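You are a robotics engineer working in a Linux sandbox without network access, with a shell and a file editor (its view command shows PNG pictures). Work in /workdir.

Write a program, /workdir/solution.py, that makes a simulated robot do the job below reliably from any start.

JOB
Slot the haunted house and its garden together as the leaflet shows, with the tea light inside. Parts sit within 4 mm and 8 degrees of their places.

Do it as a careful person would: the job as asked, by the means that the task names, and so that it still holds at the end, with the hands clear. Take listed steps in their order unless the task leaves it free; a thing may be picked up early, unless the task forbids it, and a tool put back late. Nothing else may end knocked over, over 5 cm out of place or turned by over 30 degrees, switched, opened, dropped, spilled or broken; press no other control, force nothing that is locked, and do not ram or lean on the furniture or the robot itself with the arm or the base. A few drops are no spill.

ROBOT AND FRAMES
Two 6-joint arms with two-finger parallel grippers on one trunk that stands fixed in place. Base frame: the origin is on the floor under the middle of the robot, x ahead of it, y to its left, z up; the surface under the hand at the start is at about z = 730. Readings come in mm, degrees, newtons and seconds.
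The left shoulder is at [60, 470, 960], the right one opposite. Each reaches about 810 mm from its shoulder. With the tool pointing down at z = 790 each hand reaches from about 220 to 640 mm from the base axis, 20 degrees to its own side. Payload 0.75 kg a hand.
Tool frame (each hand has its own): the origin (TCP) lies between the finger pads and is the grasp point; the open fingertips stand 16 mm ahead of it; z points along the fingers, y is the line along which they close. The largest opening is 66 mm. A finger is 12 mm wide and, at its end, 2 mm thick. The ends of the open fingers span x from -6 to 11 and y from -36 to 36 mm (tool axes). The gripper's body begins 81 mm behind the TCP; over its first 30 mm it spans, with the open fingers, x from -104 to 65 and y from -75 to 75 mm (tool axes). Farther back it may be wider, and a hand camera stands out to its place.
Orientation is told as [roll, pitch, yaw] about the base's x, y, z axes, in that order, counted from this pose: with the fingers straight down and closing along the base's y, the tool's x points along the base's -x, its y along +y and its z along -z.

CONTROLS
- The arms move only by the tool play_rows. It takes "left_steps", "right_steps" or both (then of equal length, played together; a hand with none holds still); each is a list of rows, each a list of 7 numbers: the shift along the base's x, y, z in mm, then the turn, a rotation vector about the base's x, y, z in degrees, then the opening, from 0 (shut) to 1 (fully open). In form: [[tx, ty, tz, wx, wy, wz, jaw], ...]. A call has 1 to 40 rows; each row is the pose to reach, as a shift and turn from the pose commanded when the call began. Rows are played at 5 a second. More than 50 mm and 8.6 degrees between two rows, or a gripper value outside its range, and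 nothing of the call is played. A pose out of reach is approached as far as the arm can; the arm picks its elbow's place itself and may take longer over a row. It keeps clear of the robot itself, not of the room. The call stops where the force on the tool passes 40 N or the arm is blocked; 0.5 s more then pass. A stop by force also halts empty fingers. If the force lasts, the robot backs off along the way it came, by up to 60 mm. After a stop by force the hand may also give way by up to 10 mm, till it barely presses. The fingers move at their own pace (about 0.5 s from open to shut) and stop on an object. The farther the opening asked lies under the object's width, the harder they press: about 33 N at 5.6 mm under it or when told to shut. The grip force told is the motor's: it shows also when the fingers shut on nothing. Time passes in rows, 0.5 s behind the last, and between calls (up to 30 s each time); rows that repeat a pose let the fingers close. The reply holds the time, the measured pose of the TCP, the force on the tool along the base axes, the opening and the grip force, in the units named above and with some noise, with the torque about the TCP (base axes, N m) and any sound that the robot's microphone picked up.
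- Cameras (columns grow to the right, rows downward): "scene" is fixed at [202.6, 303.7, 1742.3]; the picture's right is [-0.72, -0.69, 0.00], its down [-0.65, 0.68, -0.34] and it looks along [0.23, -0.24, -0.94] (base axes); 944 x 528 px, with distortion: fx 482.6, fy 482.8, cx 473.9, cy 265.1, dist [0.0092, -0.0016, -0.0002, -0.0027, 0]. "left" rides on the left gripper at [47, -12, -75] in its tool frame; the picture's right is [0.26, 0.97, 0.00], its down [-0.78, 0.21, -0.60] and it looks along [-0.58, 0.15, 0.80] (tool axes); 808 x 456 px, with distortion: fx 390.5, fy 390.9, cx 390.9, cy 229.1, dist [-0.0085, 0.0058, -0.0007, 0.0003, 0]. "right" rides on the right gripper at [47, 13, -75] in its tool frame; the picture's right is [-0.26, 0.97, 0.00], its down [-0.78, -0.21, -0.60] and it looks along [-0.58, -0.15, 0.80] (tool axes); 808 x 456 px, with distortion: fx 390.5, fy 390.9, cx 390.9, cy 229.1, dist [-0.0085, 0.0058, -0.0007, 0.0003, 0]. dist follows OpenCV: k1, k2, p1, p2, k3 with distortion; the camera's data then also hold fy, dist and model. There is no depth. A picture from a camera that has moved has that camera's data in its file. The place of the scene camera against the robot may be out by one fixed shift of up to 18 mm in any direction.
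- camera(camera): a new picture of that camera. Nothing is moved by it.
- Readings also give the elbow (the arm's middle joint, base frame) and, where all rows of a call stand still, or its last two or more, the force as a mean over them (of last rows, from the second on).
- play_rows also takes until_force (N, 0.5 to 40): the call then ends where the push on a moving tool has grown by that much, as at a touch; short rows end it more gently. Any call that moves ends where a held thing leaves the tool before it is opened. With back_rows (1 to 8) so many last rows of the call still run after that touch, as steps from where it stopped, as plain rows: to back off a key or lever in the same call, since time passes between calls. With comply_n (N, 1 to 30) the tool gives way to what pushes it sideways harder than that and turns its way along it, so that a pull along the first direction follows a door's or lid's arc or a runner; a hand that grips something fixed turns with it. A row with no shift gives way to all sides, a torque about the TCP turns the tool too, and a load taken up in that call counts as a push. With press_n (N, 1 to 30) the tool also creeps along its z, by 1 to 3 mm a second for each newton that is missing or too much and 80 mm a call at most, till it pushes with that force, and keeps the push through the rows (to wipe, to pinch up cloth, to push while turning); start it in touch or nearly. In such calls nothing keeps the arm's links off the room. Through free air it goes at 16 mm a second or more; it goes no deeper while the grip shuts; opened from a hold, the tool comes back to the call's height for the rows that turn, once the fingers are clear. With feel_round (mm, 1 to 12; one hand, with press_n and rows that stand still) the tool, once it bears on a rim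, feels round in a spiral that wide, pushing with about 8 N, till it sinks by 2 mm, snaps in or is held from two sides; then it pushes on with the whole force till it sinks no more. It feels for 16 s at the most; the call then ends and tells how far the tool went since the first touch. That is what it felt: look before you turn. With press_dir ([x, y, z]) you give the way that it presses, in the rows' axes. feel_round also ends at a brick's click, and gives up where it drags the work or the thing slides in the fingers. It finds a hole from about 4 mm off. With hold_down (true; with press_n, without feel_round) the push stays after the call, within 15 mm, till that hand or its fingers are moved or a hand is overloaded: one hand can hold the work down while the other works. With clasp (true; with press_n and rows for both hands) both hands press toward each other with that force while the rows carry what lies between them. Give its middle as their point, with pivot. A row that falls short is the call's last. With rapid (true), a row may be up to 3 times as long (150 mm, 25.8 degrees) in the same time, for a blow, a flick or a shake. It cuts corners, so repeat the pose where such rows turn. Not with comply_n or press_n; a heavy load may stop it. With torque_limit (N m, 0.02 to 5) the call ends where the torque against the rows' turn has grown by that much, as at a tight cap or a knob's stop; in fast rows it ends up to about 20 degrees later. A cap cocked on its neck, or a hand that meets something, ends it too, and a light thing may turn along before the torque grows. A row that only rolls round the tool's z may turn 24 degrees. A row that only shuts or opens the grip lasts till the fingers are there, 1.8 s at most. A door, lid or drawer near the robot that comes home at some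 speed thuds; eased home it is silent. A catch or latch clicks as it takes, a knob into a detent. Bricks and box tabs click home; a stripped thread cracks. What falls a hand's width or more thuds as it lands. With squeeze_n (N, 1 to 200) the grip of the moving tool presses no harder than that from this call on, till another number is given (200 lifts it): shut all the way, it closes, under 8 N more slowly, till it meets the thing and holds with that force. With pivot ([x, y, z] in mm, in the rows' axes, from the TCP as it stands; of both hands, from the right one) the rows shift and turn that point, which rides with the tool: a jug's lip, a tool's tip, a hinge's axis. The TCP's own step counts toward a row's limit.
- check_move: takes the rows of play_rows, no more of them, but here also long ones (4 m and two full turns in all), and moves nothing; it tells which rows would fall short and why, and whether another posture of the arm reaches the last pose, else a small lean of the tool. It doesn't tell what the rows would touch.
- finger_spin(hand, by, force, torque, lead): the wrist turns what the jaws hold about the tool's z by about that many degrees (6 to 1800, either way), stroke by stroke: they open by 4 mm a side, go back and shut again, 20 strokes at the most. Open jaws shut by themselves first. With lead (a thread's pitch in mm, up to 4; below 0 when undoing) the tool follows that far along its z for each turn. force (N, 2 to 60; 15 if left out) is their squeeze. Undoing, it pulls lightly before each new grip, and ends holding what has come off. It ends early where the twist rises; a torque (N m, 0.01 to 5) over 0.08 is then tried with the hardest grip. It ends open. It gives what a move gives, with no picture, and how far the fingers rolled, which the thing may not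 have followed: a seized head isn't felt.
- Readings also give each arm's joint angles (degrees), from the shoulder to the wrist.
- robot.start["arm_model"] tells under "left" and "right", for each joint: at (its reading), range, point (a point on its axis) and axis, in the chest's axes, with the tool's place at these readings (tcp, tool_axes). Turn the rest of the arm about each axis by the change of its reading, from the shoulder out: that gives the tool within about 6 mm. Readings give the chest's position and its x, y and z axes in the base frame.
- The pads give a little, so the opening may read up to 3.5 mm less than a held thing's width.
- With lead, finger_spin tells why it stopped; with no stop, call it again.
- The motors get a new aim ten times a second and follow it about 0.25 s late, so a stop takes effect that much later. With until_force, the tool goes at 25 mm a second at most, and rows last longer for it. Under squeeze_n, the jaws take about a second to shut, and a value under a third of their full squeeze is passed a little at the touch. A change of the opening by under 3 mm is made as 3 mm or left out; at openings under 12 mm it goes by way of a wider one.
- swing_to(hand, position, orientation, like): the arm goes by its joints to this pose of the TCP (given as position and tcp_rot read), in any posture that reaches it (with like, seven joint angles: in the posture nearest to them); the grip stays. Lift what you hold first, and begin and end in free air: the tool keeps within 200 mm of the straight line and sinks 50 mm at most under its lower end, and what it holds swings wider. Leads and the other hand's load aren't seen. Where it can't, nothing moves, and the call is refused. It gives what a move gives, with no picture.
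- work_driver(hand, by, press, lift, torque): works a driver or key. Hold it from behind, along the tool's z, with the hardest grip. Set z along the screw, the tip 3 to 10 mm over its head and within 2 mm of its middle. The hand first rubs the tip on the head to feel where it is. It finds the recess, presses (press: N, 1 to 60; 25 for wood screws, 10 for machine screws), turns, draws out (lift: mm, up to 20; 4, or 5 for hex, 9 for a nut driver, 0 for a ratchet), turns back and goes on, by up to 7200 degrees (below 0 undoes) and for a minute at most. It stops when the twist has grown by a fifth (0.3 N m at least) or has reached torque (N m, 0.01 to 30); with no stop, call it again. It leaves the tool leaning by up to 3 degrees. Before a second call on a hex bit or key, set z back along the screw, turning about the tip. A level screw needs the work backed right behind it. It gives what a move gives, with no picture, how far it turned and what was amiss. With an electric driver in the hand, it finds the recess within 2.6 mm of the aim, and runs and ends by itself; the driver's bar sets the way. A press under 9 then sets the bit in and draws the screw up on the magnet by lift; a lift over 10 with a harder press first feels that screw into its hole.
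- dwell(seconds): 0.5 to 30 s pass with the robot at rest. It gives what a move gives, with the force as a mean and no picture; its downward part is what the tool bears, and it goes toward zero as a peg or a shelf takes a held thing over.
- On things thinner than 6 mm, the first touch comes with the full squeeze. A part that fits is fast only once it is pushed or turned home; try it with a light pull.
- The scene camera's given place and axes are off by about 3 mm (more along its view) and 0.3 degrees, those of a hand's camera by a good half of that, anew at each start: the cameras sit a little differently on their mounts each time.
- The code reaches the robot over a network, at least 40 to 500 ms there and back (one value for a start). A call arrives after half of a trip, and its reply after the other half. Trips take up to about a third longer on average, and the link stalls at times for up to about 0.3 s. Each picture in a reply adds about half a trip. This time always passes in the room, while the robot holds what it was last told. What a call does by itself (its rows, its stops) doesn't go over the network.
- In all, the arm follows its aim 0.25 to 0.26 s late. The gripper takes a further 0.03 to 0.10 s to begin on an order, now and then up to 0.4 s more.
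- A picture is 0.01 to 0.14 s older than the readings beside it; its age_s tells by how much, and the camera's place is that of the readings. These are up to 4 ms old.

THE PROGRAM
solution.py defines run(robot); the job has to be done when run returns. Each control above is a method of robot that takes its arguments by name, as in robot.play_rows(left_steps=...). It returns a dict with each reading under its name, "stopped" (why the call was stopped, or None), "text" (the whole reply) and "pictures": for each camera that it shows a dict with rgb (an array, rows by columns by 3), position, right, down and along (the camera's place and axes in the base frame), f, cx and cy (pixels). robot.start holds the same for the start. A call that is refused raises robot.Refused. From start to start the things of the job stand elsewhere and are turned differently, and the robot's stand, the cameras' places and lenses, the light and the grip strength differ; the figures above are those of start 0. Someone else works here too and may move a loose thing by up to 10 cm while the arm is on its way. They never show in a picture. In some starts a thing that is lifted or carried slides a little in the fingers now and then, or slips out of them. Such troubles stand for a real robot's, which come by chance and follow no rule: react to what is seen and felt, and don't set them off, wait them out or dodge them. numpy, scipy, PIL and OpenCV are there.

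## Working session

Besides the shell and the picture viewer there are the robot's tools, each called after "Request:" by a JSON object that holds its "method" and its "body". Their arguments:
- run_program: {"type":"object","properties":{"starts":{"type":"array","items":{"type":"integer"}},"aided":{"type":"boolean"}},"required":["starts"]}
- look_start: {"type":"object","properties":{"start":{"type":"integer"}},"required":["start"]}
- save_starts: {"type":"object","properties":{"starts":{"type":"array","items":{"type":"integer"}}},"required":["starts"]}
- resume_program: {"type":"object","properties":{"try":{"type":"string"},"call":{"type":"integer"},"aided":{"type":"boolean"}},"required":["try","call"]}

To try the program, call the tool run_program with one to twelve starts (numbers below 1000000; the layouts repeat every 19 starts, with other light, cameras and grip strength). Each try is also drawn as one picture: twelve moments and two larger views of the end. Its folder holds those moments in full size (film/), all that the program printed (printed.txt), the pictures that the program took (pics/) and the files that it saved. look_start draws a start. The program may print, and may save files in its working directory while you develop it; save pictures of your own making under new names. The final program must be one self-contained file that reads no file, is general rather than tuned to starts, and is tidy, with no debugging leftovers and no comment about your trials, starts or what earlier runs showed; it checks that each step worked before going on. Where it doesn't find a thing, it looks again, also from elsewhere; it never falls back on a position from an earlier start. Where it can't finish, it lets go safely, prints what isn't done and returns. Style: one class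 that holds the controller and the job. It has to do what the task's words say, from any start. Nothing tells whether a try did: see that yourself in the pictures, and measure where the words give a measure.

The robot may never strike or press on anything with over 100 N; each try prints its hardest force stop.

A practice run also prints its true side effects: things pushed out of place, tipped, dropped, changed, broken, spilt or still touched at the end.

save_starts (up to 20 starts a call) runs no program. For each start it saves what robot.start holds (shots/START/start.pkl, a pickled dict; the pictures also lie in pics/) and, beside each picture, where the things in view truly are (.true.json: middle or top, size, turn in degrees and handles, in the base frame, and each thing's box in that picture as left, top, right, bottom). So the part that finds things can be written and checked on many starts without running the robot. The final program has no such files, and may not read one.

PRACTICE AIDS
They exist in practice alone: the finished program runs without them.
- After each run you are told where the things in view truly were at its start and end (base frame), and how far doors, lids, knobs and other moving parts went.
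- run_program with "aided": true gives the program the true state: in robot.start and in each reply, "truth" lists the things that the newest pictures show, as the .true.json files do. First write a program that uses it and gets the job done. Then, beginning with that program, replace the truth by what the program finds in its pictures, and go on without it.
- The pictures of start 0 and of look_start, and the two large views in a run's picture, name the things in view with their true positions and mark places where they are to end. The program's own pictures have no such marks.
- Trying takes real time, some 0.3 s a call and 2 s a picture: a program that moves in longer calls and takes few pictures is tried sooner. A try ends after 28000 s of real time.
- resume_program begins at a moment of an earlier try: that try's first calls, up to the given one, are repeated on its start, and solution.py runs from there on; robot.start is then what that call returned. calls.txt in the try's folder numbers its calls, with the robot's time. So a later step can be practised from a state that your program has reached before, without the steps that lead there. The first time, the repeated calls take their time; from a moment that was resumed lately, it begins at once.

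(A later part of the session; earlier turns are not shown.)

```bash
cd /workdir; cat dev/hook.py; cat dev/drive.py; cat dev/exp5.py; cat dev/nests.py; cat dev/sum.sh
```

```text
"""Development wrapper: logs, overlays, snapshots."""
import os
os.environ.setdefault('OMP_NUM_THREADS','1');os.environ.setdefault('OPENBLAS_NUM_THREADS','1')
import sys,time,pickle,functools,traceback,cv2,numpy as np
cv2.setNumThreads(1)
import job as J
from dbg import draw
LOG=None;T0=time.time();STATE=dict(calls=0,clock=0,pic=0,n=0,depth=0)
def log(*a):
    global LOG
    LOG=LOG or open('trace.txt','w')
    print('%6.0f c%d'%(STATE['clock'],STATE['calls']),' '*STATE['depth'],*a,file=LOG,flush=True)
J.log=log
class Tap:
    def __init__(s,r): s.r=r;s.start=r.start;s.Refused=r.Refused
    def __getattr__(s,n):
        f=getattr(s.r,n)
        def g(**k):
            STATE['calls']+=1
            try:o=f(**k)
            except s.r.Refused as e: log('REFUSED',n,e);raise
            STATE['clock']=o.get('clock',STATE['clock']);STATE['last']=o if n!='camera' else STATE.get('last')
            odd={k:v for k,v in o.items() if v and not k.startswith(('left_','right_','chest','text','truth','stops so far','clock','pictures','left joints','right joints'))}
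            if odd: log('ODD',n,str(odd)[:160])
            if n=='camera' and STATE.get('sought'):
                tr=[(t['name'],t['centre'],t.get('yaw'),t.get('tilt')) for t in o.get('truth',[]) if any(w in t['name'] for w in STATE['sought'].split()[:1])]
                if tr!=STATE.get('tr') and tr: log('TRUTH',tr);STATE['tr']=tr
            return o
        return g
def wrap(name,after=None,enter=False):
    f=getattr(J.HouseBuilder,name,None)
    if f is None: return
    @functools.wraps(f)
    def g(s,*a,**k):
        if enter: log('>',name,*[getattr(x,'side',None) or getattr(x,'name','') for x in a if isinstance(x,J.Record)]);STATE['depth']+=1
        try: r=f(s,*a,**k)
        except RuntimeError as e:
            if enter and not getattr(e,'told',0): log('!',name,e);e.told=1
            raise
        except Exception as e:
            if not getattr(e,'told',0): log('!BUG',traceback.format_exc());e.told=1
            raise
        finally:
            if enter: STATE['depth']-=1
        if after: after(s,r,*a,**k)
        return r
    setattr(J.HouseBuilder,name,g)
def after_look(s,v,arm):
    STATE['pic']+=1;v.n=STATE['pic'];v.call=STATE['calls']
    if KEEP or STATE.get('sought'): pickle.dump((dict(vars(v),rgb=v.rgb.astype(np.float16),tones=None),[(t.name,J.world(t)) for t in s.things]),open('view%03d.pkl'%v.n,'wb'))
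_fit=J.fit
def fit(*a,**k):
    r=_fit(*a,**k);STATE['fit']=r;r.moved=[(n.name,n.local) for n,_ in a[3]]
    if STATE.get('measuring'): r.images=[draw(v,r.edges,1) for v in a[0]]
    return r
J.fit=fit
_measure=J.HouseBuilder.measure
def measure(s,views,needed,around=(),*a,**k):
    targets=list({id(t):t for x in (*needed,*around) for t in(x,J.root_of(x)) if hasattr(t,'shape')}.values())
    before=[J.world(t) for t in targets];STATE['measuring']=True
    try: r=_measure(s,views,needed,around,*a,**k)
    finally: STATE['measuring']=False
    f=STATE['fit'];STATE['n']+=1;os.makedirs('ov',exist_ok=True);cv2.imwrite('ov/%03d.jpg'%STATE['n'],np.hstack(f.images))
    log('M%d'%STATE['n'],'ok' if r else 'BAD',[v.n for v in views],'%d/%.2f'%J.agreement(f,None),*['| %s %s %s'%(t.name,' '.join('%d/%.2f'%J.agreement(f,t,v) for v in views),J.step_of(J.inverse(b)@J.world(t)).round(1)) for t,b in zip(targets,before)])
    return r
J.HouseBuilder.measure=measure
wrap('look',after_look)
wrap('recognise',lambda s,r,t,views,*a,**k: r>.25 and log('R',t.name,[v.n for v in views],'%.2f'%r,J.step_of(J.world(t)).round(1)))
def after_follow(s,r,arm,path,*a,**k):
    o=STATE['last'];log('f',arm.side[0],len(path),'miss',(J.world(arm.hand)[:3,3]-J.tool_pose(arm.side,path[-1])[:3,3]).round(1),(arm.joints-path[-1]).round(2),'q',arm.joints.round().astype(int),'F',o[arm.side+'_force'],'w',arm.width)
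wrap('follow',after_follow)
wrap('carry_through',lambda s,r,arm,goal,poses: log('at',J.step_of(J.inverse(goal)@J.world(arm.held)).round(1),'aim',J.step_of(poses[-1]).round(1)))
for n in 'wiggle seat_x stand_down true_up nest work_down get_ready place_base find_base calibrate survey read_rack park aim_at advance lift seat hand_over set_part let_go seek keep_track find_in_hand check_work inspect grip drag recover put_down'.split(): wrap(n,enter=True)
def after_plan(s,r,part,task):
    g=r.start.style.grasps[r.index];st=r.start.style
    log('PLAN',part.name,r.start.arm.side,r.way,'%.1f'%r.cost,'pinch %d'%st.width if st.pinch else '','tcp %s dir %s'%(g[:3,3].round(),g[:3,2].round(2)))
wrap('plan',after_plan)
wrap('offset_from',lambda s,r,*a,**k: log('OFF',a[0].name,r.round(2)))
wrap('watch',lambda s,r,arm,*a,**k: log('grip',arm.side,J.step_of(J.inverse(J.PADS)@arm.grip.local).round(2)))
KEEP=False
def snapshot(b,tag):
    d={k:v for k,v in vars(b).items() if k not in('robot','kinds','get_ready')};os.makedirs('snap',exist_ok=True)
    kept=[(t,t.kind,t.shape) for t in b.things]
    for t,_,_ in kept: t.kind=t.shape=None
    pickle.dump((d,{k:STATE[k] for k in('calls','pic','n')}),open('snap/%s_c%d.pkl'%(tag,STATE['calls']),'wb'))
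    for t,t.kind,t.shape in kept: pass
def restore(robot,path):
    d,st=pickle.load(open(path,'rb'));b=J.HouseBuilder.__new__(J.HouseBuilder);vars(b).update(d);b.robot=Tap(robot);STATE.update(st)
    b.kinds=J.kinds();STATE['clock']=getattr(robot,'start',None) and robot.start.get('clock',0) or 0
    for t in b.things:
        t.kind=b.kinds[t.name];t.shape=t.kind.shape;t.home=getattr(t,'home',J.world(t))
    return b
def listing(b):
    for t in b.things: log('T',t.name,J.step_of(J.world(t)).round(1))

class Enough(BaseException): pass
MAXFAIL=4
def before(name,act):
    f=getattr(J.HouseBuilder,name)
    def g(s,*a,**k): act(s,*a,**k);return f(s,*a,**k)
    setattr(J.HouseBuilder,name,g)
def b_set(s,task): STATE['fails']=0;snapshot(s,'t%02d'%task.number);log('TASK',task.number,task.name,'cpu %.0f'%time.process_time())
def b_rec(s,task):
    STATE['fails']=STATE.get('fails',0)+1;snapshot(s,'r%02d'%task.number)
    if STATE['fails']>=MAXFAIL: raise Enough('too many mishaps')
before('set_part',b_set);before('recover',b_rec);before('survey',lambda s:snapshot(s,'cal'));before('assemble',listing);before('check_work',lambda s:snapshot(s,'chk'))
def after_fp(s,r,arm,goal):
    if r is None:
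        obs=s.obstacles(arm.held)+s.bodies(arm.other);ends=np.array([arm.joints,goal])
        log('NOPATH',arm.side,arm.joints.round(),goal.round(),[(o.name,g.round(1)) for o in obs for g in [s.clearance(arm,ends,[o],25)] if g.min()<20])
        STATE['np']=STATE.get('np',0)+1;s.np_goal=(arm.side,goal);snapshot(s,'np%d'%STATE['np'])
wrap('find_path',after_fp)
before('travel',lambda s,arm,*goals:[log('UNREACH',arm.side,g.round(),J.joint_room(g).round()) for g in goals if not J.joint_room(g)>-4])

DROP=0;RNG=np.random.default_rng()
_follow=J.HouseBuilder.follow
def follow(s,arm,path,touching=False):
    part=arm.held
    if DROP and part and not touching and len(path)>9 and not getattr(part,'tossed',0) and arm.other.held is not part:
        part.tossed=1
        if RNG.random()<DROP:
            k=RNG.integers(3,len(path)-3);_follow(s,arm,path[:k]);log('DROP',part.name,k,len(path),J.step_of(J.world(part)).round())
            arm.opening=min(66,round(arm.width)+8);_follow(s,arm,path[k:k+2]);arm.opening=0;s.send(arm,[arm.command]);raise RuntimeError('staged drop')
    return _follow(s,arm,path,touching)
J.HouseBuilder.follow=follow
_seek=J.HouseBuilder.seek
def seek(s,thing,reach):
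    STATE['sought']=thing.name;STATE['tr']=None;snapshot(s,'seek')
    try: r=_seek(s,thing,reach if not DROP else 150)
    finally: STATE['sought']=None
    log('SEEK',thing.name,r,J.step_of(J.world(thing)).round(1),'normal',J.world(thing)[2,:3].round(2));return r
J.HouseBuilder.seek=seek
_set=J.HouseBuilder.set_part
NEEDS={3:(1,2),4:(1,2),5:(1,2),6:(5,),8:(7,),10:(9,)}
def set_part(s,task):
    if not DROP: return _set(s,task)
    if any(n not in s.set_parts for n in NEEDS.get(task.number,())): return log('SKIP',task.name)
    try: _set(s,task)
    except (Enough,RuntimeError) as e:
        log('GAVEUP',task.name,e);print('GAVEUP',task.name)
        for a in s.arms:
            if a.held:
                try: s.put_down(a)
                except Exception as e: raise Enough('put_down %s'%e)
    if task.number==16 and len(s.set_parts)<17: raise Enough('end')
J.HouseBuilder.set_part=set_part
import hook,job as J,time,json,traceback
def run(robot):
    C=json.load(open('/workdir/dev/conf.json'));hook.KEEP=C.get('keep',False);hook.MAXFAIL=C.get('maxfail',4);hook.DROP=C.get('drop',0)
    if C.get('exp'):
        import importlib;importlib.import_module(C['exp'][0]).install(*C['exp'][1:])
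    try:
        if C.get('resume'):
            b=hook.restore(robot,'/workdir/runs/'+C['resume'])
            for a in b.arms: a.angles=[0]*7
            if 'left_position' in robot.start: b.note(robot.start)
            b.get_ready=lambda:True
        else: b=J.HouseBuilder(hook.Tap(robot))
        b.run()
    except hook.Enough as e: print('FAIL',e)
    hook.snapshot(b,'end')
    print(len(b.set_parts),'set',hook.STATE['clock'],'cpu',round(time.process_time()))
"""Pecks with dither and feedback."""
import hook,job as J,numpy as np,itertools,pickle
from job import *
log=hook.log
def pattern(slant,ax=2.5,ay=0,deep=7,first=4,sl=1,yaw=0,rock=0,n=16,period=8):
    zs=np.r_[5,4,3,2,1,np.arange(0,-first-.1,-1),np.linspace(-first,-deep,n+1)[1:],-deep-.5,-deep-1]
    k=np.r_[np.zeros(len(zs)-n-2),np.arange(1,n+1),0,0]*2*np.pi/period
    on=k>0
    P=np.c_[ax*np.sin(k),ay*np.sin(k*1.5),zs]+sl*np.outer((-zs).clip(0),slant)
    return shift(P)@about(-TAB*Z,turn(Z,yaw*np.sin(1.5*k))@turn(Y,rock*np.sin(k)))
V={'plain':dict(ax=0,n=3),'x2.5':dict(),'x4':dict(ax=4),'x2.5ns':dict(sl=0),'x2.5hs':dict(sl=.5),'xy':dict(ax=3,ay=1.5),'rock':dict(ax=0,rock=3),'xyaw':dict(ax=3,yaw=1.2),
   'xyy':dict(ax=3,ay=1.5,yaw=1.2),'xyyhs':dict(ax=3,ay=1.5,yaw=1.2,sl=.5),'light':dict(ax=3,ay=1.5,yaw=1.2,first=2,deep=5)}
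def install(numbers,names,N=14):
    rng=np.random.default_rng(1);out=[]
    def press_on(s,arm,task,twist,attempt):
        if task.number not in numbers or attempt or getattr(task,'did',0): return old(s,arm,task,twist,attempt)
        task.did=1
        for name in names:
            goal=s.goal_of(task)@twist;rim=goal@shift(task.depth*Z);slant=s.slant_of(arm,goal)
            def where(): return carry(inverse(rim)@world(arm.held),-TAB*Z)+TAB*Z
            def go(ps): s.trace(arm,rim@ps@inverse(s.in_hand(arm)),True)
            go(shift(np.array([(0,0,6.)]*3)))
            aim=np.zeros(3);res=[]
            for k in range(N):
                go(shift(aim)@pattern(slant,**V[name]));b=where();res.append(b)
                log('K',task.number,name,aim.round(1),b.round(1));out.append((task.number,name,*aim,*b))
                go(shift(np.array([(*b[:2],z) for z in np.linspace(b[2],6,7)])))
                aim=np.zeros(3) if b[2]<-2.2 else (aim-0.7*b.clip(-2,2)*(1,1,0)+rng.normal(0,.3,3)*(1,1,0)).clip(-4,4)
            log('RES',task.number,task.name,name,''.join('#' if b[2]<-2.2 else 'o' if b[2]<-.5 else '.' for b in res),'slant',slant.round(2),'z in %.1f'%np.mean([b[2] for b in res if b[2]<-2.2] or 0))
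            s.watch(arm,task)
        pickle.dump(out,open('pecks2.pkl','wb'))
        if task.number==numbers[-1]: raise hook.Enough('done')
        return old(s,arm,task,twist,attempt)
    old=J.HouseBuilder.press_on;J.HouseBuilder.press_on=press_on
import sys,re,glob
for d in sorted(glob.glob('/workdir/runs/%s_*'%sys.argv[1])):
    L=[re.sub(r' +',' ',l).replace('[ ','[').replace(' ]',']').strip() for l in open(d+'/trace.txt',errors='ignore')]
    task='';out=[];cur=None
    for l in L:
        m=re.search(r'TASK (\d+) (.*) cpu',l)
        if m: task=m.group(1)+' '+m.group(2)
        if '> seat' in l: cur=[task,re.search(r'seat (\w+)',l).group(1),[]];out.append(cur)
        if cur is None: continue
        if '> nest' in l or '> feel_in' in l: cur[2].append('N')
        if 'since the first touch' in l or 'it sank' in l or ('ODD play_rows' in l and 'stopped' in l): cur[2].append('F+' if 'it sank' in l else 'F!' if "'stopped'" in l else 'F-')
        if '> work_down' in l: cur[2].append('W')
        if '> wiggle' in l: cur[2].append('G')
        if '> true_up' in l: cur[2].append('T')
        m=re.search(r' at \[(.*?)\]',l)
        if m:
            v=[float(x) for x in m.group(1).split()]
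            cur[2].append('(%.0f,%.0f,%.1f)'%tuple(v[:3]) if cur[2] and cur[2][-1]=='N' else '%.1f'%v[2])
    print('==',d[-11:])
    for t,a,s in out:
        if s.count('N')>1 or s.count('W')>1 or len(sys.argv)>2: print('  ',t,a[0],' '.join(s))
#!/bin/bash
# sum.sh NNN : mishaps per run
for d in /workdir/runs/$1_*; do echo "== $(basename $d) $(tail -1 $d/trace.txt | cut -c1-7) $(grep -c '> nest' $d/trace.txt)n $(grep -c ' BAD ' $d/trace.txt)bad $(grep -c '> hand_over' $d/trace.txt)h"; sed 's/  */ /g' $d/trace.txt | grep -a ' ! \|!BUG\|ODD\|SEEK\|GAVEUP\|NOPATH\|UNREACH\|REFUSED' | cut -c1-${W:-130} | head -${N:-8}; done
```

```bash
cd /workdir; diff src_027/e_space.py src/e_space.py; grep -n "def nest" -A32 src_027/h_job.py; grep -n "def work_down" -A22 src_027/h_job.py; grep -n "gravestone\|moss\|MOSS" src/c_shapes.py
```

```text
127,128c127
<     sideways, heights, tilts = (np.interp(np.arange(23), (0, 7, 14, 20, 22), values)
<                                 for values in zip(*stages))
---
>     sideways, heights, tilts = staged(stages, (0, 7, 14, 20, 22)).T
142,143c141,143
<     tilt = np.degrees(1.25 / foot) if foot > 20 else 0
<     return peg((foot, CARD / 2, -TAB), (tilt, 12), (0, 1.8), (0, 3)) if foot else None
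---
>     if not foot:
>         return None
>     return peg((foot, CARD / 2, -TAB), (min(7, np.degrees(1.25 / foot)), 12), (2, 2.2), (6, 8))
147c147
<     return peg((half_width, half_width, bottom), (7, 7), (4, 4), (2.7, 2.7))
---
>     return peg((half_width, half_width, bottom), (7, 7), (4, 4), (4.5, 4.5))
150,156c150,156
< def nesting(peg, corner, entry, sweep=1.0):
<     """The poses over its place by which a peg comes down, slides into a corner, and rights itself."""
<     inset, overrun = np.array([-peg.inset, peg.overrun]) * corner * sweep
<     stages = [(0, 0, entry + HOVER, 0), (*inset, entry + 3, 1), (*inset, entry - 2.5, 1),
<               (*overrun, entry - 2.7, 1), (*overrun / 2, entry - 5, 0.4), (0, 0, entry - 6, 0)]
<     steps = np.array([np.interp(np.arange(31), (0, 6, 11, 19, 26, 30), values)
<                       for values in zip(*stages)]).T
---
> def nesting(peg, corner, slant=0 * Z, sweep=1.0):
>     """The poses over its hole's rim by which a peg comes down, slides against one side and then
>     into the corner, and rights itself. Below the rim they slant, to press straight."""
>     (in_x, in_y), (over_x, over_y) = np.array([-peg.inset, peg.overrun * sweep]) * corner
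>     stages = [(0, 0, HOVER, 0), (in_x, in_y, 3, 1), (in_x, in_y, -2.5, 1), (in_x, over_y, -3, 1),
>               (over_x, 0.4 * over_y, -4, 1), (-over_x / 4, 0, -6, 0.3), (0, 0, -6, 0)]
>     steps = staged(stages, (0, 5, 10, 20, 28, 33, 36))
158,159c158,159
<     return shift(steps[:, :3]) @ about(peg.toe * (*corner, 1),
<                                        turn(X, -tilts[:, 1]) @ turn(Y, tilts[:, 0]))
---
>     return (shift(steps[:, :3] + np.maximum(0, -steps[:, 2:3]) * slant)
>             @ about(peg.toe * (*corner, 1), turn(X, -tilts[:, 1]) @ turn(Y, tilts[:, 0])))
230:    def nest(self, arm, goal, entry, attempt):
231-        """Works the held part's foot into its hole, by the handiest corner or by the next one."""
232-        part, obstacles = arm.held, self.obstacles(arm.held) + self.bodies(arm.other)
233-
234-        def cost(corner):
235-            poses = goal @ nesting(part.kind.peg, corner, entry)[(6, 19), :]
236-            hands = poses @ inverse(self.in_hand(arm))
237-            gap = min(gaps_between(gripper(round(arm.width)), hands, obstacles, 10).min(),
238-                      7 + gaps_between(part.shape, poses[:1], obstacles, 10)[0])
239-            lever = abs(inverse(self.in_hand(arm))[0, 3] - corner[0] * part.kind.peg.toe[0])
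240-            return strain(joints_for(arm.side, hands)).sum() + 12 / max(0.1, gap) + lever / 30
241-
242-        rated = sorted((cost(corner), corner) for corner in itertools.product((-1, 1), repeat=2))
243-        handy = [corner for price, corner in rated if price <= rated[0][0] + 6]
244-        poses = nesting(part.kind.peg, handy[attempt % len(handy)], entry, 1 + attempt / 8)
245-        now = inverse(goal) @ world(part)
246-        return self.carry_through(arm, goal, np.vstack([between(now, poses[0], (0, 0.5)), poses]))
247-
248-    def feel_in(self, arm, goal, entry, width):
249-        """Sets the held card's tabs on their slots. Where they bear on the rim, it presses them
250-        on and feels round in a spiral till they sink."""
251-        now = inverse(goal) @ world(arm.held)
252-        poses = shift(np.outer(entry + np.linspace(HOVER, -3, 14), Z))
253-        poses = np.vstack([between(now, poses[0], (0, 0.5)), poses])
254-        if self.carry_through(arm, goal, poses) > entry - 1.5:
255-            way = yielding_way(arm.side, arm.joints, self.in_hand(arm)[:3, 3])
256-            self.note(self.robot.play_rows(**{arm.side + "_steps": [[0] * 7] * 3}, press_n=4,
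257-                                           press_dir=way.tolist(), feel_round=width))
258-            self.take_command(arm)
259-        return (inverse(goal) @ world(arm.held))[2, 3]
260-
261-    def work_down(self, arm, goal, task, attempt):
262-        """Lowers the held part in short stretches for as long as it sinks. Where it has stuck
261:    def work_down(self, arm, goal, task, attempt):
262-        """Lowers the held part in short stretches for as long as it sinks. Where it has stuck
263-        before, it is eased off first and swayed."""
264-        rise, beat = (inverse(goal) @ world(arm.held))[2, 3], np.arange(11) * np.pi / 2
265-        sways = min(attempt / 2, 1.5) * np.minimum(1, np.arange(11)[::-1] / 3)
266-        hug, ease = world(self.base)[:3, :3] @ task.hug, min(4, task.depth / 4) * bool(attempt)
267-        while True:
268-            rises, ease = np.linspace(rise + ease - 1, max(rise - 11, -2.5), 11), 0
269-            poses = (shift(np.c_[sways * np.sin(beat * 0.6), sways * np.sin(beat), rises])
270-                     @ shift(np.outer(np.abs(rises - 22) < 13, hug @ goal[:3, :3]))
271-                     @ turn(Z, 0.5 * sways * np.sin(beat * 0.75)))
272-            rise = self.carry_through(arm, goal, poses)
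273-            if rises[-1] < -2 or rise > rises[-1] + 7:
274-                return
275-
276-    def true_up(self, arm, goal):
277-        """Slides the roof along its ridge, by itself or by the part in its chimney."""
278-        aim = shift(0.5 * Z) @ world(arm.hand)
279-        for _ in range(5):
280-            self.glide(arm, aim, 1, True)
281-            miss = (inverse(goal) @ world(arm.held))[1, 3]
282-            if abs(miss) < 0.7:
283-                return
9:BOARD, MOSS = (175, 155, 135), (48, 100, 46)
181:    moss = [(0, -2.8), (10, -3.5), (10, 0), (16, 0), (16, 4), (13, 5.7), (10, 6), (7, 5.3), (4, 3),
195:        "gravestone": card(tab(10) + [(16, 0)] + arc(0, 27, 16, 16, 0, 90, 7), GREY,
196:                           [(mirrored(moss), MOSS, ANY), (oval(0, 31, 5, 5, 12), INK, GREY)]
```

```bash
cd /workdir; cat src/c_shapes.py; cat src/d_vision.py
```

```text
# -------------------------------------------------------------------- shapes

ANY = (np.nan,) * 3
GREEN, EARTH, STONE = (120, 161, 114), (150, 112, 78), (200, 185, 164)
RIM, SLOT, WOOD, GRAIN = (215, 205, 180), (50, 42, 34), (186, 145, 104), (145, 110, 80)
PURPLE, YELLOW, INK, WHITE = (135, 96, 140), (217, 162, 55), (54, 45, 42), (215, 197, 178)
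GREY, ASH, ORANGE, VIOLET = (130, 120, 116), (135, 125, 120), (200, 90, 40), (90, 55, 90)
BLACK, BROWN, SLATE, BRICK = (52, 43, 38), (112, 71, 42), (60, 52, 60), (138, 70, 57)
BOARD, MOSS = (175, 155, 135), (48, 100, 46)
CARD, TAB, SLAB = 3.0, 9.0, 12.0


def sides_of(corners):
    return zip(corners, np.roll(corners, -1, axis=0))


def normal_of(corners):
    return unit(np.cross(corners, np.roll(corners, -1, axis=0)).sum(0))


def rectangle(u, v, half_u, half_v):
    return [(u + a * half_u, v + b * half_v) for a, b in ((-1, -1), (1, -1), (1, 1), (-1, 1))]


def arc(u, v, radius_u, radius_v, first, last, count):
    angles = np.radians(np.linspace(first, last, count))
    return list(zip(u + radius_u * np.cos(angles), v + radius_v * np.sin(angles)))


def oval(u, v, radius_u, radius_v, count=20):
    swell = 1 + (np.pi / count) ** 2 / 3
    return arc(u, v, radius_u * swell, radius_v * swell, 0, 360 - 360 / count, count)


def flipped(outline):
    return [(-u, v) for u, v in outline[::-1]]


def mirrored(half):
    """A whole outline from its right half, which runs upward."""
    return half + [point for point in flipped(half) if abs(point[0]) > 1e-6]


def level(outline, z):
    return np.array([(u, v, z) for u, v in outline])


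def prism(outline, low, high, colour, rim_colour):
    """Faces as (corners, colour); corners run anticlockwise as seen from outside."""
    walls = [(np.array([(*a, low), (*b, low), (*b, high), (*a, high)]), rim_colour)
             for a, b in sides_of(outline)]
    return [(level(outline, high), colour), (level(outline[::-1], low), colour)] + walls


def spaced(a, b, pitch):
    count = max(1, round(length(b - a) / pitch))
    return a + np.outer((np.arange(count) + 0.5) / count, b - a)


def face_points(corners, pitch):
    """Points along the rim of a face and over its inside."""
    normal, along = normal_of(corners), unit(corners[1] - corners[0])
    plane = from_axes(along, np.cross(normal, along), normal, corners[0])
    flat = carry(inverse(plane), corners)[:, :2].astype(np.float32)
    grid = itertools.product(*(np.arange(a, b, pitch) for a, b in zip(flat.min(0), flat.max(0))))
    inside = [(u, v, 0) for u, v in grid if cv2.pointPolygonTest(flat, (u, v), True) > pitch / 2]
    rim = [spaced(a, b, pitch) for a, b in sides_of(corners)]
    return np.vstack([corners, *rim, carry(plane, np.reshape(inside, (-1, 3)))])


def thinned(points, pitch):
    return points[np.unique(np.round(points / pitch), axis=0, return_index=True)[1]]


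def hull_planes(corners):
    return np.unique(ConvexHull(corners).equations.round(5), axis=0)


def extent(points):
    middle = (points.min(0) + points.max(0)) / 2
    return dict(middle=middle, radius=length(points - middle).max())


def bunched(cloud, padding):
    """Points in compact bunches of equal size, so that far ones can be passed over."""
    depth = max(0, int(np.log2(len(cloud) / 20)))
    size = -(-len(cloud) // 2 ** depth)
    bunches = np.resize(np.c_[cloud, padding + 0 * cloud[:, 0]], (1, size * 2 ** depth, 4))
    for _ in range(depth):
        longest = np.ptp(bunches[..., :3], axis=1).argmax(1)
        order = bunches[np.arange(len(bunches)), :, longest].argsort(1)
        bunches = np.take_along_axis(bunches, order[..., None], 1).reshape(2 * len(bunches), -1, 4)
    points, paddings = bunches[..., :3], bunches[..., 3]
    centres = points.mean(1)
    return dict(cloud=cloud, bunches=points, paddings=paddings, centres=centres,
                reaches=(length(points - centres[:, None]) + paddings).max(1))


def shape(faces, prints=(), blocks=(), sheet=None):
    """The model of a thing: its edges with the colours on both sides, and its bulk.

    A print is (corners, colour, colour around it). Blocks are the convex pieces
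    that hide what lies behind them; a card has a sheet in their stead.
    """
    def beside(a, b, corners, colour):
        normal = normal_of(corners)
        return np.r_[normal, colour, np.abs((corners - a) @ np.cross(normal, unit(b - a))).max()]

    lines = [(a, b, beside(a, b, corners, colour), beside(a, b, corners, ground))
             for corners, colour, ground in prints for a, b in sides_of(corners)]
    rims = {tuple(np.r_[a, b].round(2)): beside(a, b, corners, colour)
            for corners, colour in faces for a, b in sides_of(corners)}
    for ends, left in rims.items():
        back = ends[3:] + ends[:3]
        if back not in rims or ends < back:
            right = rims.get(back, np.r_[left[:3], ANY, 99])
            lines.append((np.array(ends[:3]), np.array(ends[3:]), left, right))
    rows = np.array([np.r_[point, unit(b - a), left, right]
                     for a, b, left, right in lines for point in spaced(a, b, 2.5)])
    both = rows[:, 6:].reshape(-1, 2, 7)
    cloud = thinned(np.vstack([face_points(corners, 8.0) for corners, _ in faces]), 3.0)
    return Record(points=rows[:, :3], along=rows[:, 3:6], normals=both[..., :3],
                  colours=both[..., 3:6], breadths=both[..., 6], sheet=sheet,
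                  blocks=[hull_planes(block) for block in blocks],
                  **extent(rows[:, :3]), **bunched(cloud, 1.5))


def corners_of(faces):
    return np.vstack([corners for corners, _ in faces])


def on_sheet(sheet, u, v):
    """How far points of a card's plane lie inside its outline; below zero outside."""
    place = np.nan_to_num([v, u]) * 2 + 250
    within = np.clip(place, 0, 499)
    return sheet[tuple(within.astype(int))] - np.abs(place - within).max(0) / 2


def card(half, colour, prints=(), holes=()):
    """A card printed alike on both faces: x across, y through, z up from its seat."""
    outline, upright = mirrored(half), turn(X, 90)
    filled = np.zeros((500, 500), np.uint8)
    for value, polygon in [(1, outline)] + [(0, hole) for hole in holes]:
        cv2.fillPoly(filled, [np.round(np.array(polygon) * 2 + 249.5).astype(int)], value)
    inside, outside = (cv2.distanceTransform(m, cv2.DIST_L2, 5) for m in (filled, 1 - filled))
    faces = [(carry(upright, corners), paint)
             for corners, paint in prism(outline, -CARD / 2, CARD / 2, colour, BOARD)]
    marks = [(carry(turn(Z, back) @ upright, level(polygon, CARD / 2)), paint, ground)
             for polygon, paint, ground in prints for back in (0, 180)]
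    return Record(**vars(shape(faces, marks, sheet=(inside - outside) / 2)), colour=colour)


def pair(polygon, colour, ground):
    return [(polygon, colour, ground), (flipped(polygon), colour, ground)]


def tab(half_width, middle=0.0):
    right = [(half_width - 1.5, -TAB), (half_width, 1.5 - TAB), (half_width, 0)]
    return [(middle + u, v) for u, v in (flipped(right) + right if middle else right)]


def gable_wall(opening, frame_around, windows):
    half = tab(9, 24) + [(54, 0), (54, 46), (45.8, 46), (43.8, 44), (43.8, 30), (40.2, 30),
                         (40.2, 70), (0, 115)]
    prints = [(oval(0, 82, 9.6, 9.6), YELLOW, ANY), (opening, ANY, INK),
              (frame_around, INK, PURPLE)]
    return card(half, PURPLE, prints + windows, [opening])


def slit(depth):
    return [(0, depth), (1.8, depth), (1.8, 2), (3.8, 0)]


def cards():
    picket = [(8.6, 24), (0, 33)]
    gaps = [mark for u in (8.6, 25.8) for v, half in ((2.4, 2.3), (12.35, 3.35))
            for mark in pair(rectangle(u, v, 2.2, half), INK, WHITE)]
    boughs = [(19.5, 0), (10.5, 10.3), (9.7, 38), (26, 44.5), (38, 61), (20, 54), (30.5, 72),
              (31.5, 91), (13, 66), (14.7, 86), (8, 102)]
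    grin = [(0, 6.4), (7.2, 7.4), (13.2, 14.3), (7, 11.9), (5, 13.8), (2.7, 11.3)]
    moss = [(0, -2.8), (10, -3.5), (10, 0), (16, 0), (16, 4), (13, 5.7), (10, 6), (7, 5.3), (4, 3),
            (0, 2.9)]
    return {
        "door wall": gable_wall(mirrored([(10, 0), (10, 26), (0, 36)]),
                                mirrored([(12.4, 0), (12.4, 27), (0, 39.3)]),
                                pair(rectangle(24, 50, 7, 9), YELLOW, ANY)),
        "window wall": gable_wall(rectangle(0, 34, 13, 13), rectangle(0, 34, 15.5, 15.5), []),
        "side wall": card([(30.2, 0), (32.2, 2), (32.2, 30), (35.8, 30), (35.8, 2), (37.8, 0),
                           (47, 0), (47, 63)], PURPLE,
                          pair(rectangle(14, 36, 7.2, 10.3), YELLOW, ANY)),
        "bat": card(tab(5.5) + [(8.5, 0), (6, 9), (14, 13), (21, 10), (28.7, 14.8), (24, 29),
                                (7, 21), (5, 32), (0, 27)], VIOLET),
        "black tree": card(tab(14) + boughs + [(u, 102 - v) for u, v in slit(54)[::-1]], BLACK),
        "brown tree": card(slit(48) + boughs, BROWN),
        "gravestone": card(tab(10) + [(16, 0)] + arc(0, 27, 16, 16, 0, 90, 7), GREY,
                           [(mirrored(moss), MOSS, ANY), (oval(0, 31, 5, 5, 12), INK, GREY)]
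                           + [(rectangle(0, v, half, 0.7), INK, GREY)
                              for v, half in ((11, 10), (15.5, 8), (20, 10))]),
        "pumpkin": card(tab(7) + arc(0, 15, 23, 18.4, -54, 82, 11) + [(2.5, 41)], ORANGE,
                        pair([(2.7, 19), (12, 19), (7.5, 25.8)], INK, ORANGE)
                        + [(mirrored(grin), INK, ORANGE)]),
        "ghost": card(tab(12.5) + [(19, 0), (15, 25), (22, 34.3), (14, 35.3)]
                      + arc(0, 44, 14, 14, 0, 90, 7), WHITE,
                      pair(oval(5, 46.2, 2.35, 3.45, 10), INK, WHITE)
                      + [(oval(0, 36.3, 2.9, 4, 10), INK, WHITE)]),
        "fence": card(tab(25) + [(43, 0)] + [(u + step, v) for step in (34.4, 17.2, 0)
                                             for u, v in picket], WHITE, gaps),
    }


def slab(half_u, half_v, colour, rim_colour, prints=()):
    faces = prism(rectangle(0, 0, half_u, half_v), -SLAB, 0, colour, rim_colour)
    return shape(faces, prints, [corners_of(faces)])


def garden():
    """The base: x along it, y from its fences to its house, z up from its top."""
    slots = [(u, v, 9.5) for u in (-39, 9) for v in (4, 72)] + [
        (98, 52, 14.5), (-118, -38, 13), (-62, -38, 7.5), (56, -38, 10.5), (116, -38, 10.5),
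        (-95, -82, 25.5), (84, -82, 25.5)]
    prints = [(rectangle(-15, 38, 42, 34), EARTH, GREEN), (oval(-15, 38, 18.8, 18.8), ANY, EARTH),
              (rectangle(-116, 50, 20.25, 20.25), RIM, GREEN),
              (rectangle(-116, 50, 18.5, 18.5), (80, 68, 55), RIM)]
    for u, v, half in slots:
        prints += [(rectangle(u, v, half, 1.8), SLOT, RIM),
                   (rectangle(u, v, half + 1.7, 3.55), RIM, GREEN)]
    prints += [(oval(-19 + 8 * (k % 2), -10 - 16 * k, 15, 6.5), STONE, GREEN) for k in range(6)]
    return slab(150, 100, GREEN, ANY, [(level(p, 0), a, b) for p, a, b in prints])


def tea_light():
    body = prism(oval(0, 0, 18, 18, 24), 0, 16.5, WHITE, ANY)
    flame = prism(oval(0, 0, 3.5, 3.5, 6), 16.5, 35, ANY, ANY)
    return shape(body + flame, blocks=[corners_of(body), corners_of(flame)])


def roof():
    """x across the ridge, z up from the eaves."""
    section = [(51.9, 0), (54.1, 2.3), (0, 64.3), (0, 59.5)]
    panel = [(carry(turn(X, 90), corners), colour)
             for corners, colour in prism(section, -47.8, 47.8, BOARD, SLATE)]
    del panel[4]
    other = [(carry(turn(Z, 180), corners), colour) for corners, colour in panel]
    chimney = prism(rectangle(0, 0, 10, 10), 53, 84.4, BRICK, BRICK)
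    return shape(panel + other + chimney, [(level(rectangle(0, 0, 6, 1.8), 84.4), SLOT, BRICK)],
                 [corners_of(piece) for piece in (panel, other, chimney)])


def tower():
    faces = prism(rectangle(0, 0, 18, 18), 0, 114, WHITE, ASH)
    faces[1] = faces[1][0], ANY
    windows = [(carry(turn(Z, yaw) @ turn(X, 90), level(pane, 18)), YELLOW, ANY)
               for pane in (rectangle(0, 47.2, 4, 6.9), rectangle(0, 87.7, 4.9, 9))
               for yaw in range(0, 360, 90)]
    socket = level(rectangle(0, 0, 15, 15), 114), ANY, WHITE
    return shape(faces, windows + [socket], [corners_of(faces)])


def cap():
    """z up from its seat on the tower."""
    plate = prism(rectangle(0, 0, 21.6, 21.6), 0, 13, SLATE, SLATE)
    spire = [(np.array([a, b, (0, 0, 64)]), ORANGE)
             for a, b in sides_of(level(rectangle(0, 0, 19.8, 19.8), 13))]
    plug = prism(rectangle(0, 0, 14.5, 14.5), -9, 0, ANY, ANY)
    return shape(plate + spire + plug, blocks=[corners_of(piece) for piece in (plate, spire, plug)])


def leaflet():
    """It leans back along x from its lower edge."""
    page = carry(turn(Y, 30), [(0, 210, 0), (0, -210, 0), (0, -210, 297), (0, 210, 297)])
    return shape([(page, WHITE)], blocks=[np.vstack([page, page * (1, 1, 0)])])


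def box(low, high):
    return np.array(list(itertools.product(*zip(low, high))), float)


def bulk(blocks, pitches):
    """The model of a piece of the robot: convex blocks, and padded points all over them."""
    clouds = [thinned(np.vstack([face_points(block[corners], pitch)
                                 for corners in ConvexHull(block).simplices]), pitch)
              for block, pitch in zip(blocks, pitches)]
    cloud = np.vstack(clouds)
    padding = np.repeat(0.25 * np.array(pitches), [len(points) for points in clouds])
    return Record(blocks=[hull_planes(block) for block in blocks], sheet=None,
                  **extent(cloud), **bunched(cloud, padding))


@functools.cache
def gripper(opening):
    sections = [(16, -4, 9, 2), (0, -8, 12, 8), (-22, -18, 19, 17), (-36, -25, 25, 22),
                (-50, -30, 28, 24), (-78, -25, 22, 26)]
    finger = np.array([(x, opening / 2 + y, z) for z, low, high, thick in sections
                       for x in (low, high) for y in (0, thick)])
    fingers = [piece * (1, sign, 1) for piece in (finger[:8], finger[4:]) for sign in (1, -1)]
    rail, camera = box((-25, -76, -102), (21, 76, -78)), box((35, -24, -96), (65, 24, -70))
    bracket = [box((-126, -23, -150), (-80, 23, -100)), box((-80, -16, -150), (-30, 16, -115))]
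    wrist = [box((-32, -26, -150), (32, 26, -100)), box((-32, -36, -232), (32, 36, -150))]
    return bulk([*fingers, rail, camera, *bracket, *wrist], (3, 3, 4, 4, 5, 8, 10, 12, 12, 16))


FOREARM_BULK = bulk([box((-38, -42, -40), (38, 42, FOREARM))], (25,))


# -------------------------------------------------------------------- vision

TILE = 90.0
TONE_AXES = np.array([[0.7, 6.5, 0], [0.7, -6.5, -4.5], [0.7, 0, 4.5]], np.float32)


def tone(rgb):
    """Colour in units in which light and shade count for little."""
    return np.log(np.asarray(rgb, np.float32) + 22) @ TONE_AXES


def likeness(a, b):
    gap = a - b
    return np.fmax(0, np.square(4 / (4 + np.einsum("...k,...k", gap, gap))))


def lit(colours, rise):
    """The tones of faces whose normals point upward by that share."""
< truncated lines 323-328 >
..., picture["fy"], picture["cy"]], Z])
    plain = cv2.undistort(np.asarray(picture["rgb"]), lens, np.array(picture["dist"], float))
    rgb = cv2.GaussianBlur(plain.astype(np.float32), (0, 0), 0.6) / np.float32(gain)
    return frame("view", None, pose, lens=lens, rgb=rgb, tones=tone(rgb),
                 size=np.array(rgb.shape[1::-1]), screens=screens_for(pose, robot_bodies))


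def screens_for(pose, robot_bodies):
    screens = [planes @ inverse(world(body)) @ pose
               for body in robot_bodies for planes in body.shape.blocks]
    return [planes for planes in screens if planes[:, 3].max() > 2]


def pixels(view, points):
    seen = carry(inverse(world(view)), points)
    depth = np.maximum(seen[..., 2:], 1e-3)
    return seen[..., :2] / depth * np.diag(view.lens)[:2] + view.lens[:2, 2]


def in_frame(view, spots, border=4):
    inside = (spots > border) & (spots < view.size - border)
    return inside[..., 0] & inside[..., 1]


def behind_block(eye, points, planes, margin):
    """Whether the lines from the eye to the points pass through a convex block."""
    start = planes[:, :3] @ eye + planes[:, 3] - margin
    end = planes[:, :3] @ points.T + (planes[:, 3:] - margin)
    front = start > 0
    hidden = (end[front] <= 0).all(0)
    with np.errstate(all="ignore"):
        share = start[:, None] / (start[:, None] - end[:, hidden])
    leave = np.where(end[~front][:, hidden] > 0, share[~front], 1).min(0, initial=1)
    hidden[hidden] = share[front].max(0, initial=0) < leave
    return hidden


def behind_sheet(eye, points, sheet, margin):
    hidden = np.zeros(len(points), bool)
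    for face in (-CARD / 2, CARD / 2):
        with np.errstate(all="ignore"):
            share = (face - eye[1]) / (points[:, 1] - eye[1])
            hit = eye + share[:, None] * (points - eye)
        short = (share > 0) & ((1 - share) * length(points - eye) > 0.6)
        hidden |= short & (on_sheet(sheet, hit[:, 0], hit[:, 2]) > -margin)
    return hidden


def hidden_by_things(eye, points, things, own=None):
    hidden, rays = np.zeros(len(points), bool), unit(points - eye)
    for thing in things:
        pose, model = world(thing), thing.shape
        to_middle = carry(pose, model.middle) - eye
        near = (rays @ to_middle) ** 2 > to_middle @ to_middle - (model.radius + 2) ** 2
        near &= ~hidden
        if near.any():
            back, margin = inverse(pose), -0.3 if thing is own else 0.7
            ends = carry(back, eye), carry(back, points[near])
            for planes in model.blocks:
                hidden[near] |= behind_block(*ends, planes, margin)
            if model.sheet is not None:
                hidden[near] |= behind_sheet(*ends, model.sheet, margin)
    return hidden


def hidden_by_robot(view, points):
    seen, hidden = carry(inverse(world(view)), points), np.zeros(len(points), bool)
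    for planes in view.screens:
        hidden |= behind_block(0 * Z, seen, planes, 0.5)
    return hidden


def expected_edges(view, thing, things, stride=1):
    """The edge points of a thing that a view should show, with the tones on both sides."""
    model, pose, camera, focal = thing.shape, world(thing), world(view), view.lens[0, 0]
    own, ahead, normals, breadths, colours = (values[::stride] for values in (
        model.points, model.along, model.normals, model.breadths, model.colours))
    points, to_eye = carry(pose, own), carry(inverse(pose), camera[:3, 3]) - own
    distance = length(to_eye)
    facing = np.einsum("nsk,nk->ns", normals, to_eye) / distance[:, None]
    wide = (facing > 0.06) & (facing * breadths * focal / distance[:, None] > 2.2)
    tones = np.where(wide[..., None], lit(colours, normals @ pose[2, :3]), np.nan)
    spots = pixels(view, points)
    along = pixels(view, carry(pose, own + ahead)) - spots
    stretch = length(along)
    keep = np.flatnonzero(
        ~np.isnan(tones).all((1, 2)) & (likeness(tones[:, 0], tones[:, 1]) < 0.7)
        & (stretch * distance / focal > 0.25) & in_frame(view, spots))
    keep = keep[~hidden_by_robot(view, points[keep])]
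    keep = keep[~hidden_by_things(camera[:3, 3], points[keep], things, thing)]
    return Record(view=view, thing=thing, points=own[keep], spots=spots[keep],
                  across=along[keep, ::-1] * (-1, 1) / stretch[keep, None],
                  tones=tones[keep].astype(np.float32), weight=np.minimum(1, stretch[keep]))


def sample(image, spots):
    spots = spots.astype(np.float32)
    return cv2.remap(image, spots[..., 0], spots[..., 1], cv2.INTER_LINEAR,
                     borderMode=cv2.BORDER_REPLICATE)


def contrast(tones, before, after):
    """How much better the tones on the two sides of an edge fit than they would if swapped."""
    left, right = tones[..., 0, :], tones[..., 1, :]
    known = np.maximum(1, (~np.isnan(tones[..., 0])).sum(-1))
    return (likeness(before, left) - likeness(after, left)
            + likeness(after, right) - likeness(before, right)) / known


def match_edges(edges, reach):
    """Seeks each edge point across its edge, up to so many pixels off."""
    offsets = np.arange(-reach - 1.5, reach + 1.6, 0.5)
    rgb = sample(edges.view.rgb, edges.spots[:, None] + edges.across[:, None] * offsets[:, None])
    tones, offsets = tone(rgb), offsets[3:-3]
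    slope = length(rgb[:, 4:-2] - rgb[:, 2:-4])
    peak = np.zeros(slope.shape, bool)
    peak[:, 1:-1] = (slope[:, 1:-1] >= slope[:, :-2]) & (slope[:, 1:-1] > slope[:, 2:])
    sides, own = (tones[:, :-6], tones[:, 6:]), np.nanmean(edges.tones, axis=1, keepdims=True)
    faint = (slope > 6) & (np.minimum(*(likeness(own, side) for side in sides)) > 0.6)
    score = peak * (slope > 3) * np.maximum(contrast(edges.tones[:, None], *sides),
                                            faint * (0.12 + slope / 600))
    best = np.clip((score * (1 - 0.3 * (offsets / reach) ** 2)).argmax(1), 1, len(offsets) - 2)
    rows = np.arange(len(best))
    before, top, after = (slope[rows, best + k] for k in (-1, 0, 1))
    fine = np.clip(0.25 * (before - after) / (before - 2 * top + after - 1e-6), -0.5, 0.5)
    edges.found = edges.spots + edges.across * (offsets[best] + fine)[:, None]
    edges.matched = score[rows, best] > 0.12


def evenly(count, most):
    return np.linspace(0, count - 1, min(most, count)).astype(int)


def edge_scores(view, spots, across, tones, gap):
    """How well edges fit at each of several sets of spots."""
    before, after = (sample(view.tones, spots + side * gap * across) for side in (-1, 1))
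    shown = in_frame(view, spots) & ~np.isnan(before[..., 0] + after[..., 0])
    return (contrast(tones, before, after) * shown).mean(-1)


def best_offset(view, edge_sets, reach):
    """The shift in the picture at which the expected edges fit best."""
    spots, across, tones = (np.concatenate([getattr(edges, key) for edges in edge_sets])
                            for key in ("spots", "across", "tones"))
    best, pitch, some = np.zeros(2), max(1.0, reach / 12), evenly(len(spots), 200)
    for span, step in ((reach, pitch), (pitch, 1.0))[:1 + (pitch > 1)]:
        offsets = best + grid(*[np.arange(-span, span + 0.1, step)] * 2)
        scores = edge_scores(view, spots[some] + offsets[:, None], across[some], tones[some],
                             1 + step / 2)
        best = offsets[scores.argmax()]
    return best


def edge_equations(edges, nodes):
    """How far each edge point misses, and how steps of the free frames would move it."""
    view, camera = edges.view, world(edges.view)
    points = carry(world(edges.thing), edges.points)
    seen = carry(inverse(camera), points)
    edges.miss = ((edges.found - pixels(view, points)) * edges.across).sum(1)
    across = edges.across * np.diag(view.lens)[:2]
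    pull = np.c_[across, -(across * seen[:, :2]).sum(1) / seen[:, 2]] / seen[:, 2:]
    slopes = np.zeros((len(points), len(nodes), 6))
    for k, node in enumerate(nodes):
        sign = rides_on(edges.thing, node) - rides_on(view, node)
        if sign:
            pose = world(node)
            local = pull @ camera[:3, :3].T @ pose[:3, :3]
            lever = np.radians(np.cross(carry(inverse(pose), points), local))
            slopes[:, k] = sign * np.c_[local, lever]
    return slopes.reshape(len(points), -1)


def fit(views, targets, things, free, search=0, reaches=(6, 4, 2.5, 2)):
    """Moves the free frames until the targets' edges lie on those in the views.

    free lists (frame, how far it may be out along and about its own axes).
    """
    nodes, starts = [node for node, _ in free], [node.local for node, _ in free]
    prior = np.concatenate([doubt for _, doubt in free]).astype(float) ** -2
    for stage, reach in enumerate(reaches):
        edge_sets = []
        for view in views:
            shown = [expected_edges(view, thing, things) for thing in targets]
            shown = [edges for edges in shown if len(edges.spots)]
            for _, group in itertools.groupby(shown, lambda edges: id(root_of(edges.thing))):
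                group = list(group)
                wide = search and not stage and sum(len(edges.spots) for edges in group) > 25
                offset = best_offset(view, group, search) if wide else 0
                for edges in group:
                    edges.spots = edges.spots + offset
                    match_edges(edges, reach)
            edge_sets += shown
        for repeat in range(4):
            scale = search if search and not stage and not repeat else max(0.5, reach / 4)
            gone = [step_of(inverse(start) @ node.local) for start, node in zip(starts, nodes)]
            information, pull = np.diag(prior), -prior * np.concatenate(gone)
            for edges in edge_sets:
                slopes = edge_equations(edges, nodes)
                weight = edges.matched * edges.weight / (1 + (edges.miss / scale) ** 2)
                information += slopes.T @ (slopes * weight[:, None])
                pull += slopes.T @ (weight * edges.miss)
            for node, step in zip(nodes, np.linalg.solve(information, pull).reshape(-1, 6)):
                node.local = node.local @ moved(step)
    return Record(edges=edge_sets, information=information)


def hits_of(result, thing=None, view=None):
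    """Which of the expected edge points a fit found: of one thing or all, in one view or all."""
    return np.concatenate([np.zeros(0, bool)] + [
        edges.matched & (np.abs(edges.miss) < 1.1) for edges in result.edges
        if (thing is None or edges.thing is thing) and (view is None or edges.view is view)])


def agreement(result, thing=None, view=None):
    """How many of the expected edge points a fit found, and their share."""
    hits = hits_of(result, thing, view)
    return hits.sum(), hits.sum() / max(1, len(hits))


def rating_of(result, thing):
    """From 0 to 1: how surely a fit of one thing has found it, and pinned it both ways."""
    count, share = agreement(result, thing)
    flat = world(thing)[:2, :3]
    pinned = np.linalg.eigvalsh(flat @ result.information[:3, :3] @ flat.T).min()
    return share * min(1, count / max(45, thing.shape.radius), pinned / 10)


def foreseen_doubt(view, targets, things, free):
    """How unsure the first free frame would be after a fit to a view, in mm."""
    information = np.diag(np.concatenate([doubt for _, doubt in free]).astype(float) ** -2)
    for thing in targets:
        edges = expected_edges(view, thing, things)
        if len(edges.spots):
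            edges.found = edges.spots
            slopes = edge_equations(edges, [node for node, _ in free])
            information += slopes.T @ (slopes * edges.weight[:, None])
    return np.sqrt(np.diag(inverse(information))[:6] @ (1, 1, 1, 0.4, 0.4, 0.4))


def without_robot(view):
    """The same view, blank where the robot is in the way."""
    spots = grid(*[np.arange(4, size, 8) for size in view.size[::-1]], [1])[:, (1, 0, 2)]
    hidden = hidden_by_robot(view, carry(world(view), 250 * unit(spots @ inverse(view.lens).T)))
    hidden = hidden.reshape(view.size[1] // 8, -1).astype(np.uint8)
    hidden = cv2.resize(hidden, view.size, interpolation=cv2.INTER_NEAREST)[..., None]
    tones = np.where(hidden, np.float32(np.nan), view.tones)
    return frame("view", None, world(view), lens=view.lens, size=view.size, tones=tones, screens=[])


def key_colour(colour, height, radius, share):
    """A colour that fills a share of the disc round a point on a thing's z axis."""
    return Record(colour=np.array(colour), point=height * Z, radius=radius, share=share)


def shows_key(view, poses, key):
    keyed = np.max([likeness(view.tones[::2, ::2], lit(key.colour, rise)) for rise in (0, 1)], 0)
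    sums, points = cv2.integral(np.uint8(keyed > 0.55)), carry(poses, [key.point])[:, 0]
    spots = pixels(view, points)
    half = key.radius * view.lens[0, 0] / length(points - world(view)[:3, 3])[:, None]
    (left, top), (right, bottom) = (
        (np.clip(spots + side * half, 0, view.size) / 2).astype(int).T for side in (-1, 1))
    count = sums[bottom, right] - sums[top, right] - sums[bottom, left] + sums[top, left]
    return count > key.share * half[:, 0] ** 2


def sightings(view, thing, things, tiles, attitudes, key):
    """The likeliest pose of a thing on each tile and in each attitude, with its score."""
    view, model, found = without_robot(view), thing.shape, []
    pitch, stride = max(3.0, model.radius / 25), 1 + len(model.points) // 250
    shifts = grid(*[np.arange(-TILE / 2, TILE / 2 + 1, pitch)] * 2, [0])
    places = np.asarray(tiles)[:, None] + shifts
    middles = places + carry(attitudes[0], model.middle)
    vacancies = in_frame(view, pixels(view, middles), -model.radius / 2)
    if key:
        vacancies[vacancies] = shows_key(view, shift(places[vacancies]) @ attitudes[0], key)
    for other in things:
        least = 0 if other.name in BOARDS else 3
        vacancies[vacancies] = distance_to(
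            other.shape, carry(inverse(world(other)), middles[vacancies])) > least
    for own, vacant in zip(places, vacancies):
        centre = own[vacant].mean(0) if vacant.any() else None
        for attitude in attitudes if vacant.any() else ():
            thing.local = shift(centre) @ attitude
            edges = expected_edges(view, thing, things + [thing], stride)
            if len(edges.spots) * stride > 20:
                gap = 0.5 + 0.7 * pitch * view.lens[0, 0] / length(centre - view.local[:3, 3])
                kept = own[vacant]
                for count, most in ((14, 50), (70, 1))[len(kept) < 70:]:
                    some = evenly(len(edges.spots), count)
                    spots = pixels(view, carry(attitude, edges.points[some]) + kept[:, None])
                    scores = edge_scores(view, spots, edges.across[some], edges.tones[some], gap)
                    kept = kept[np.argsort(-scores)[:most]]
                found.append((scores.max() * np.sqrt(edges.weight.sum()), shift(kept[0]) @ attitude))
    return sorted(found, key=lambda sighting: -sighting[0])
```

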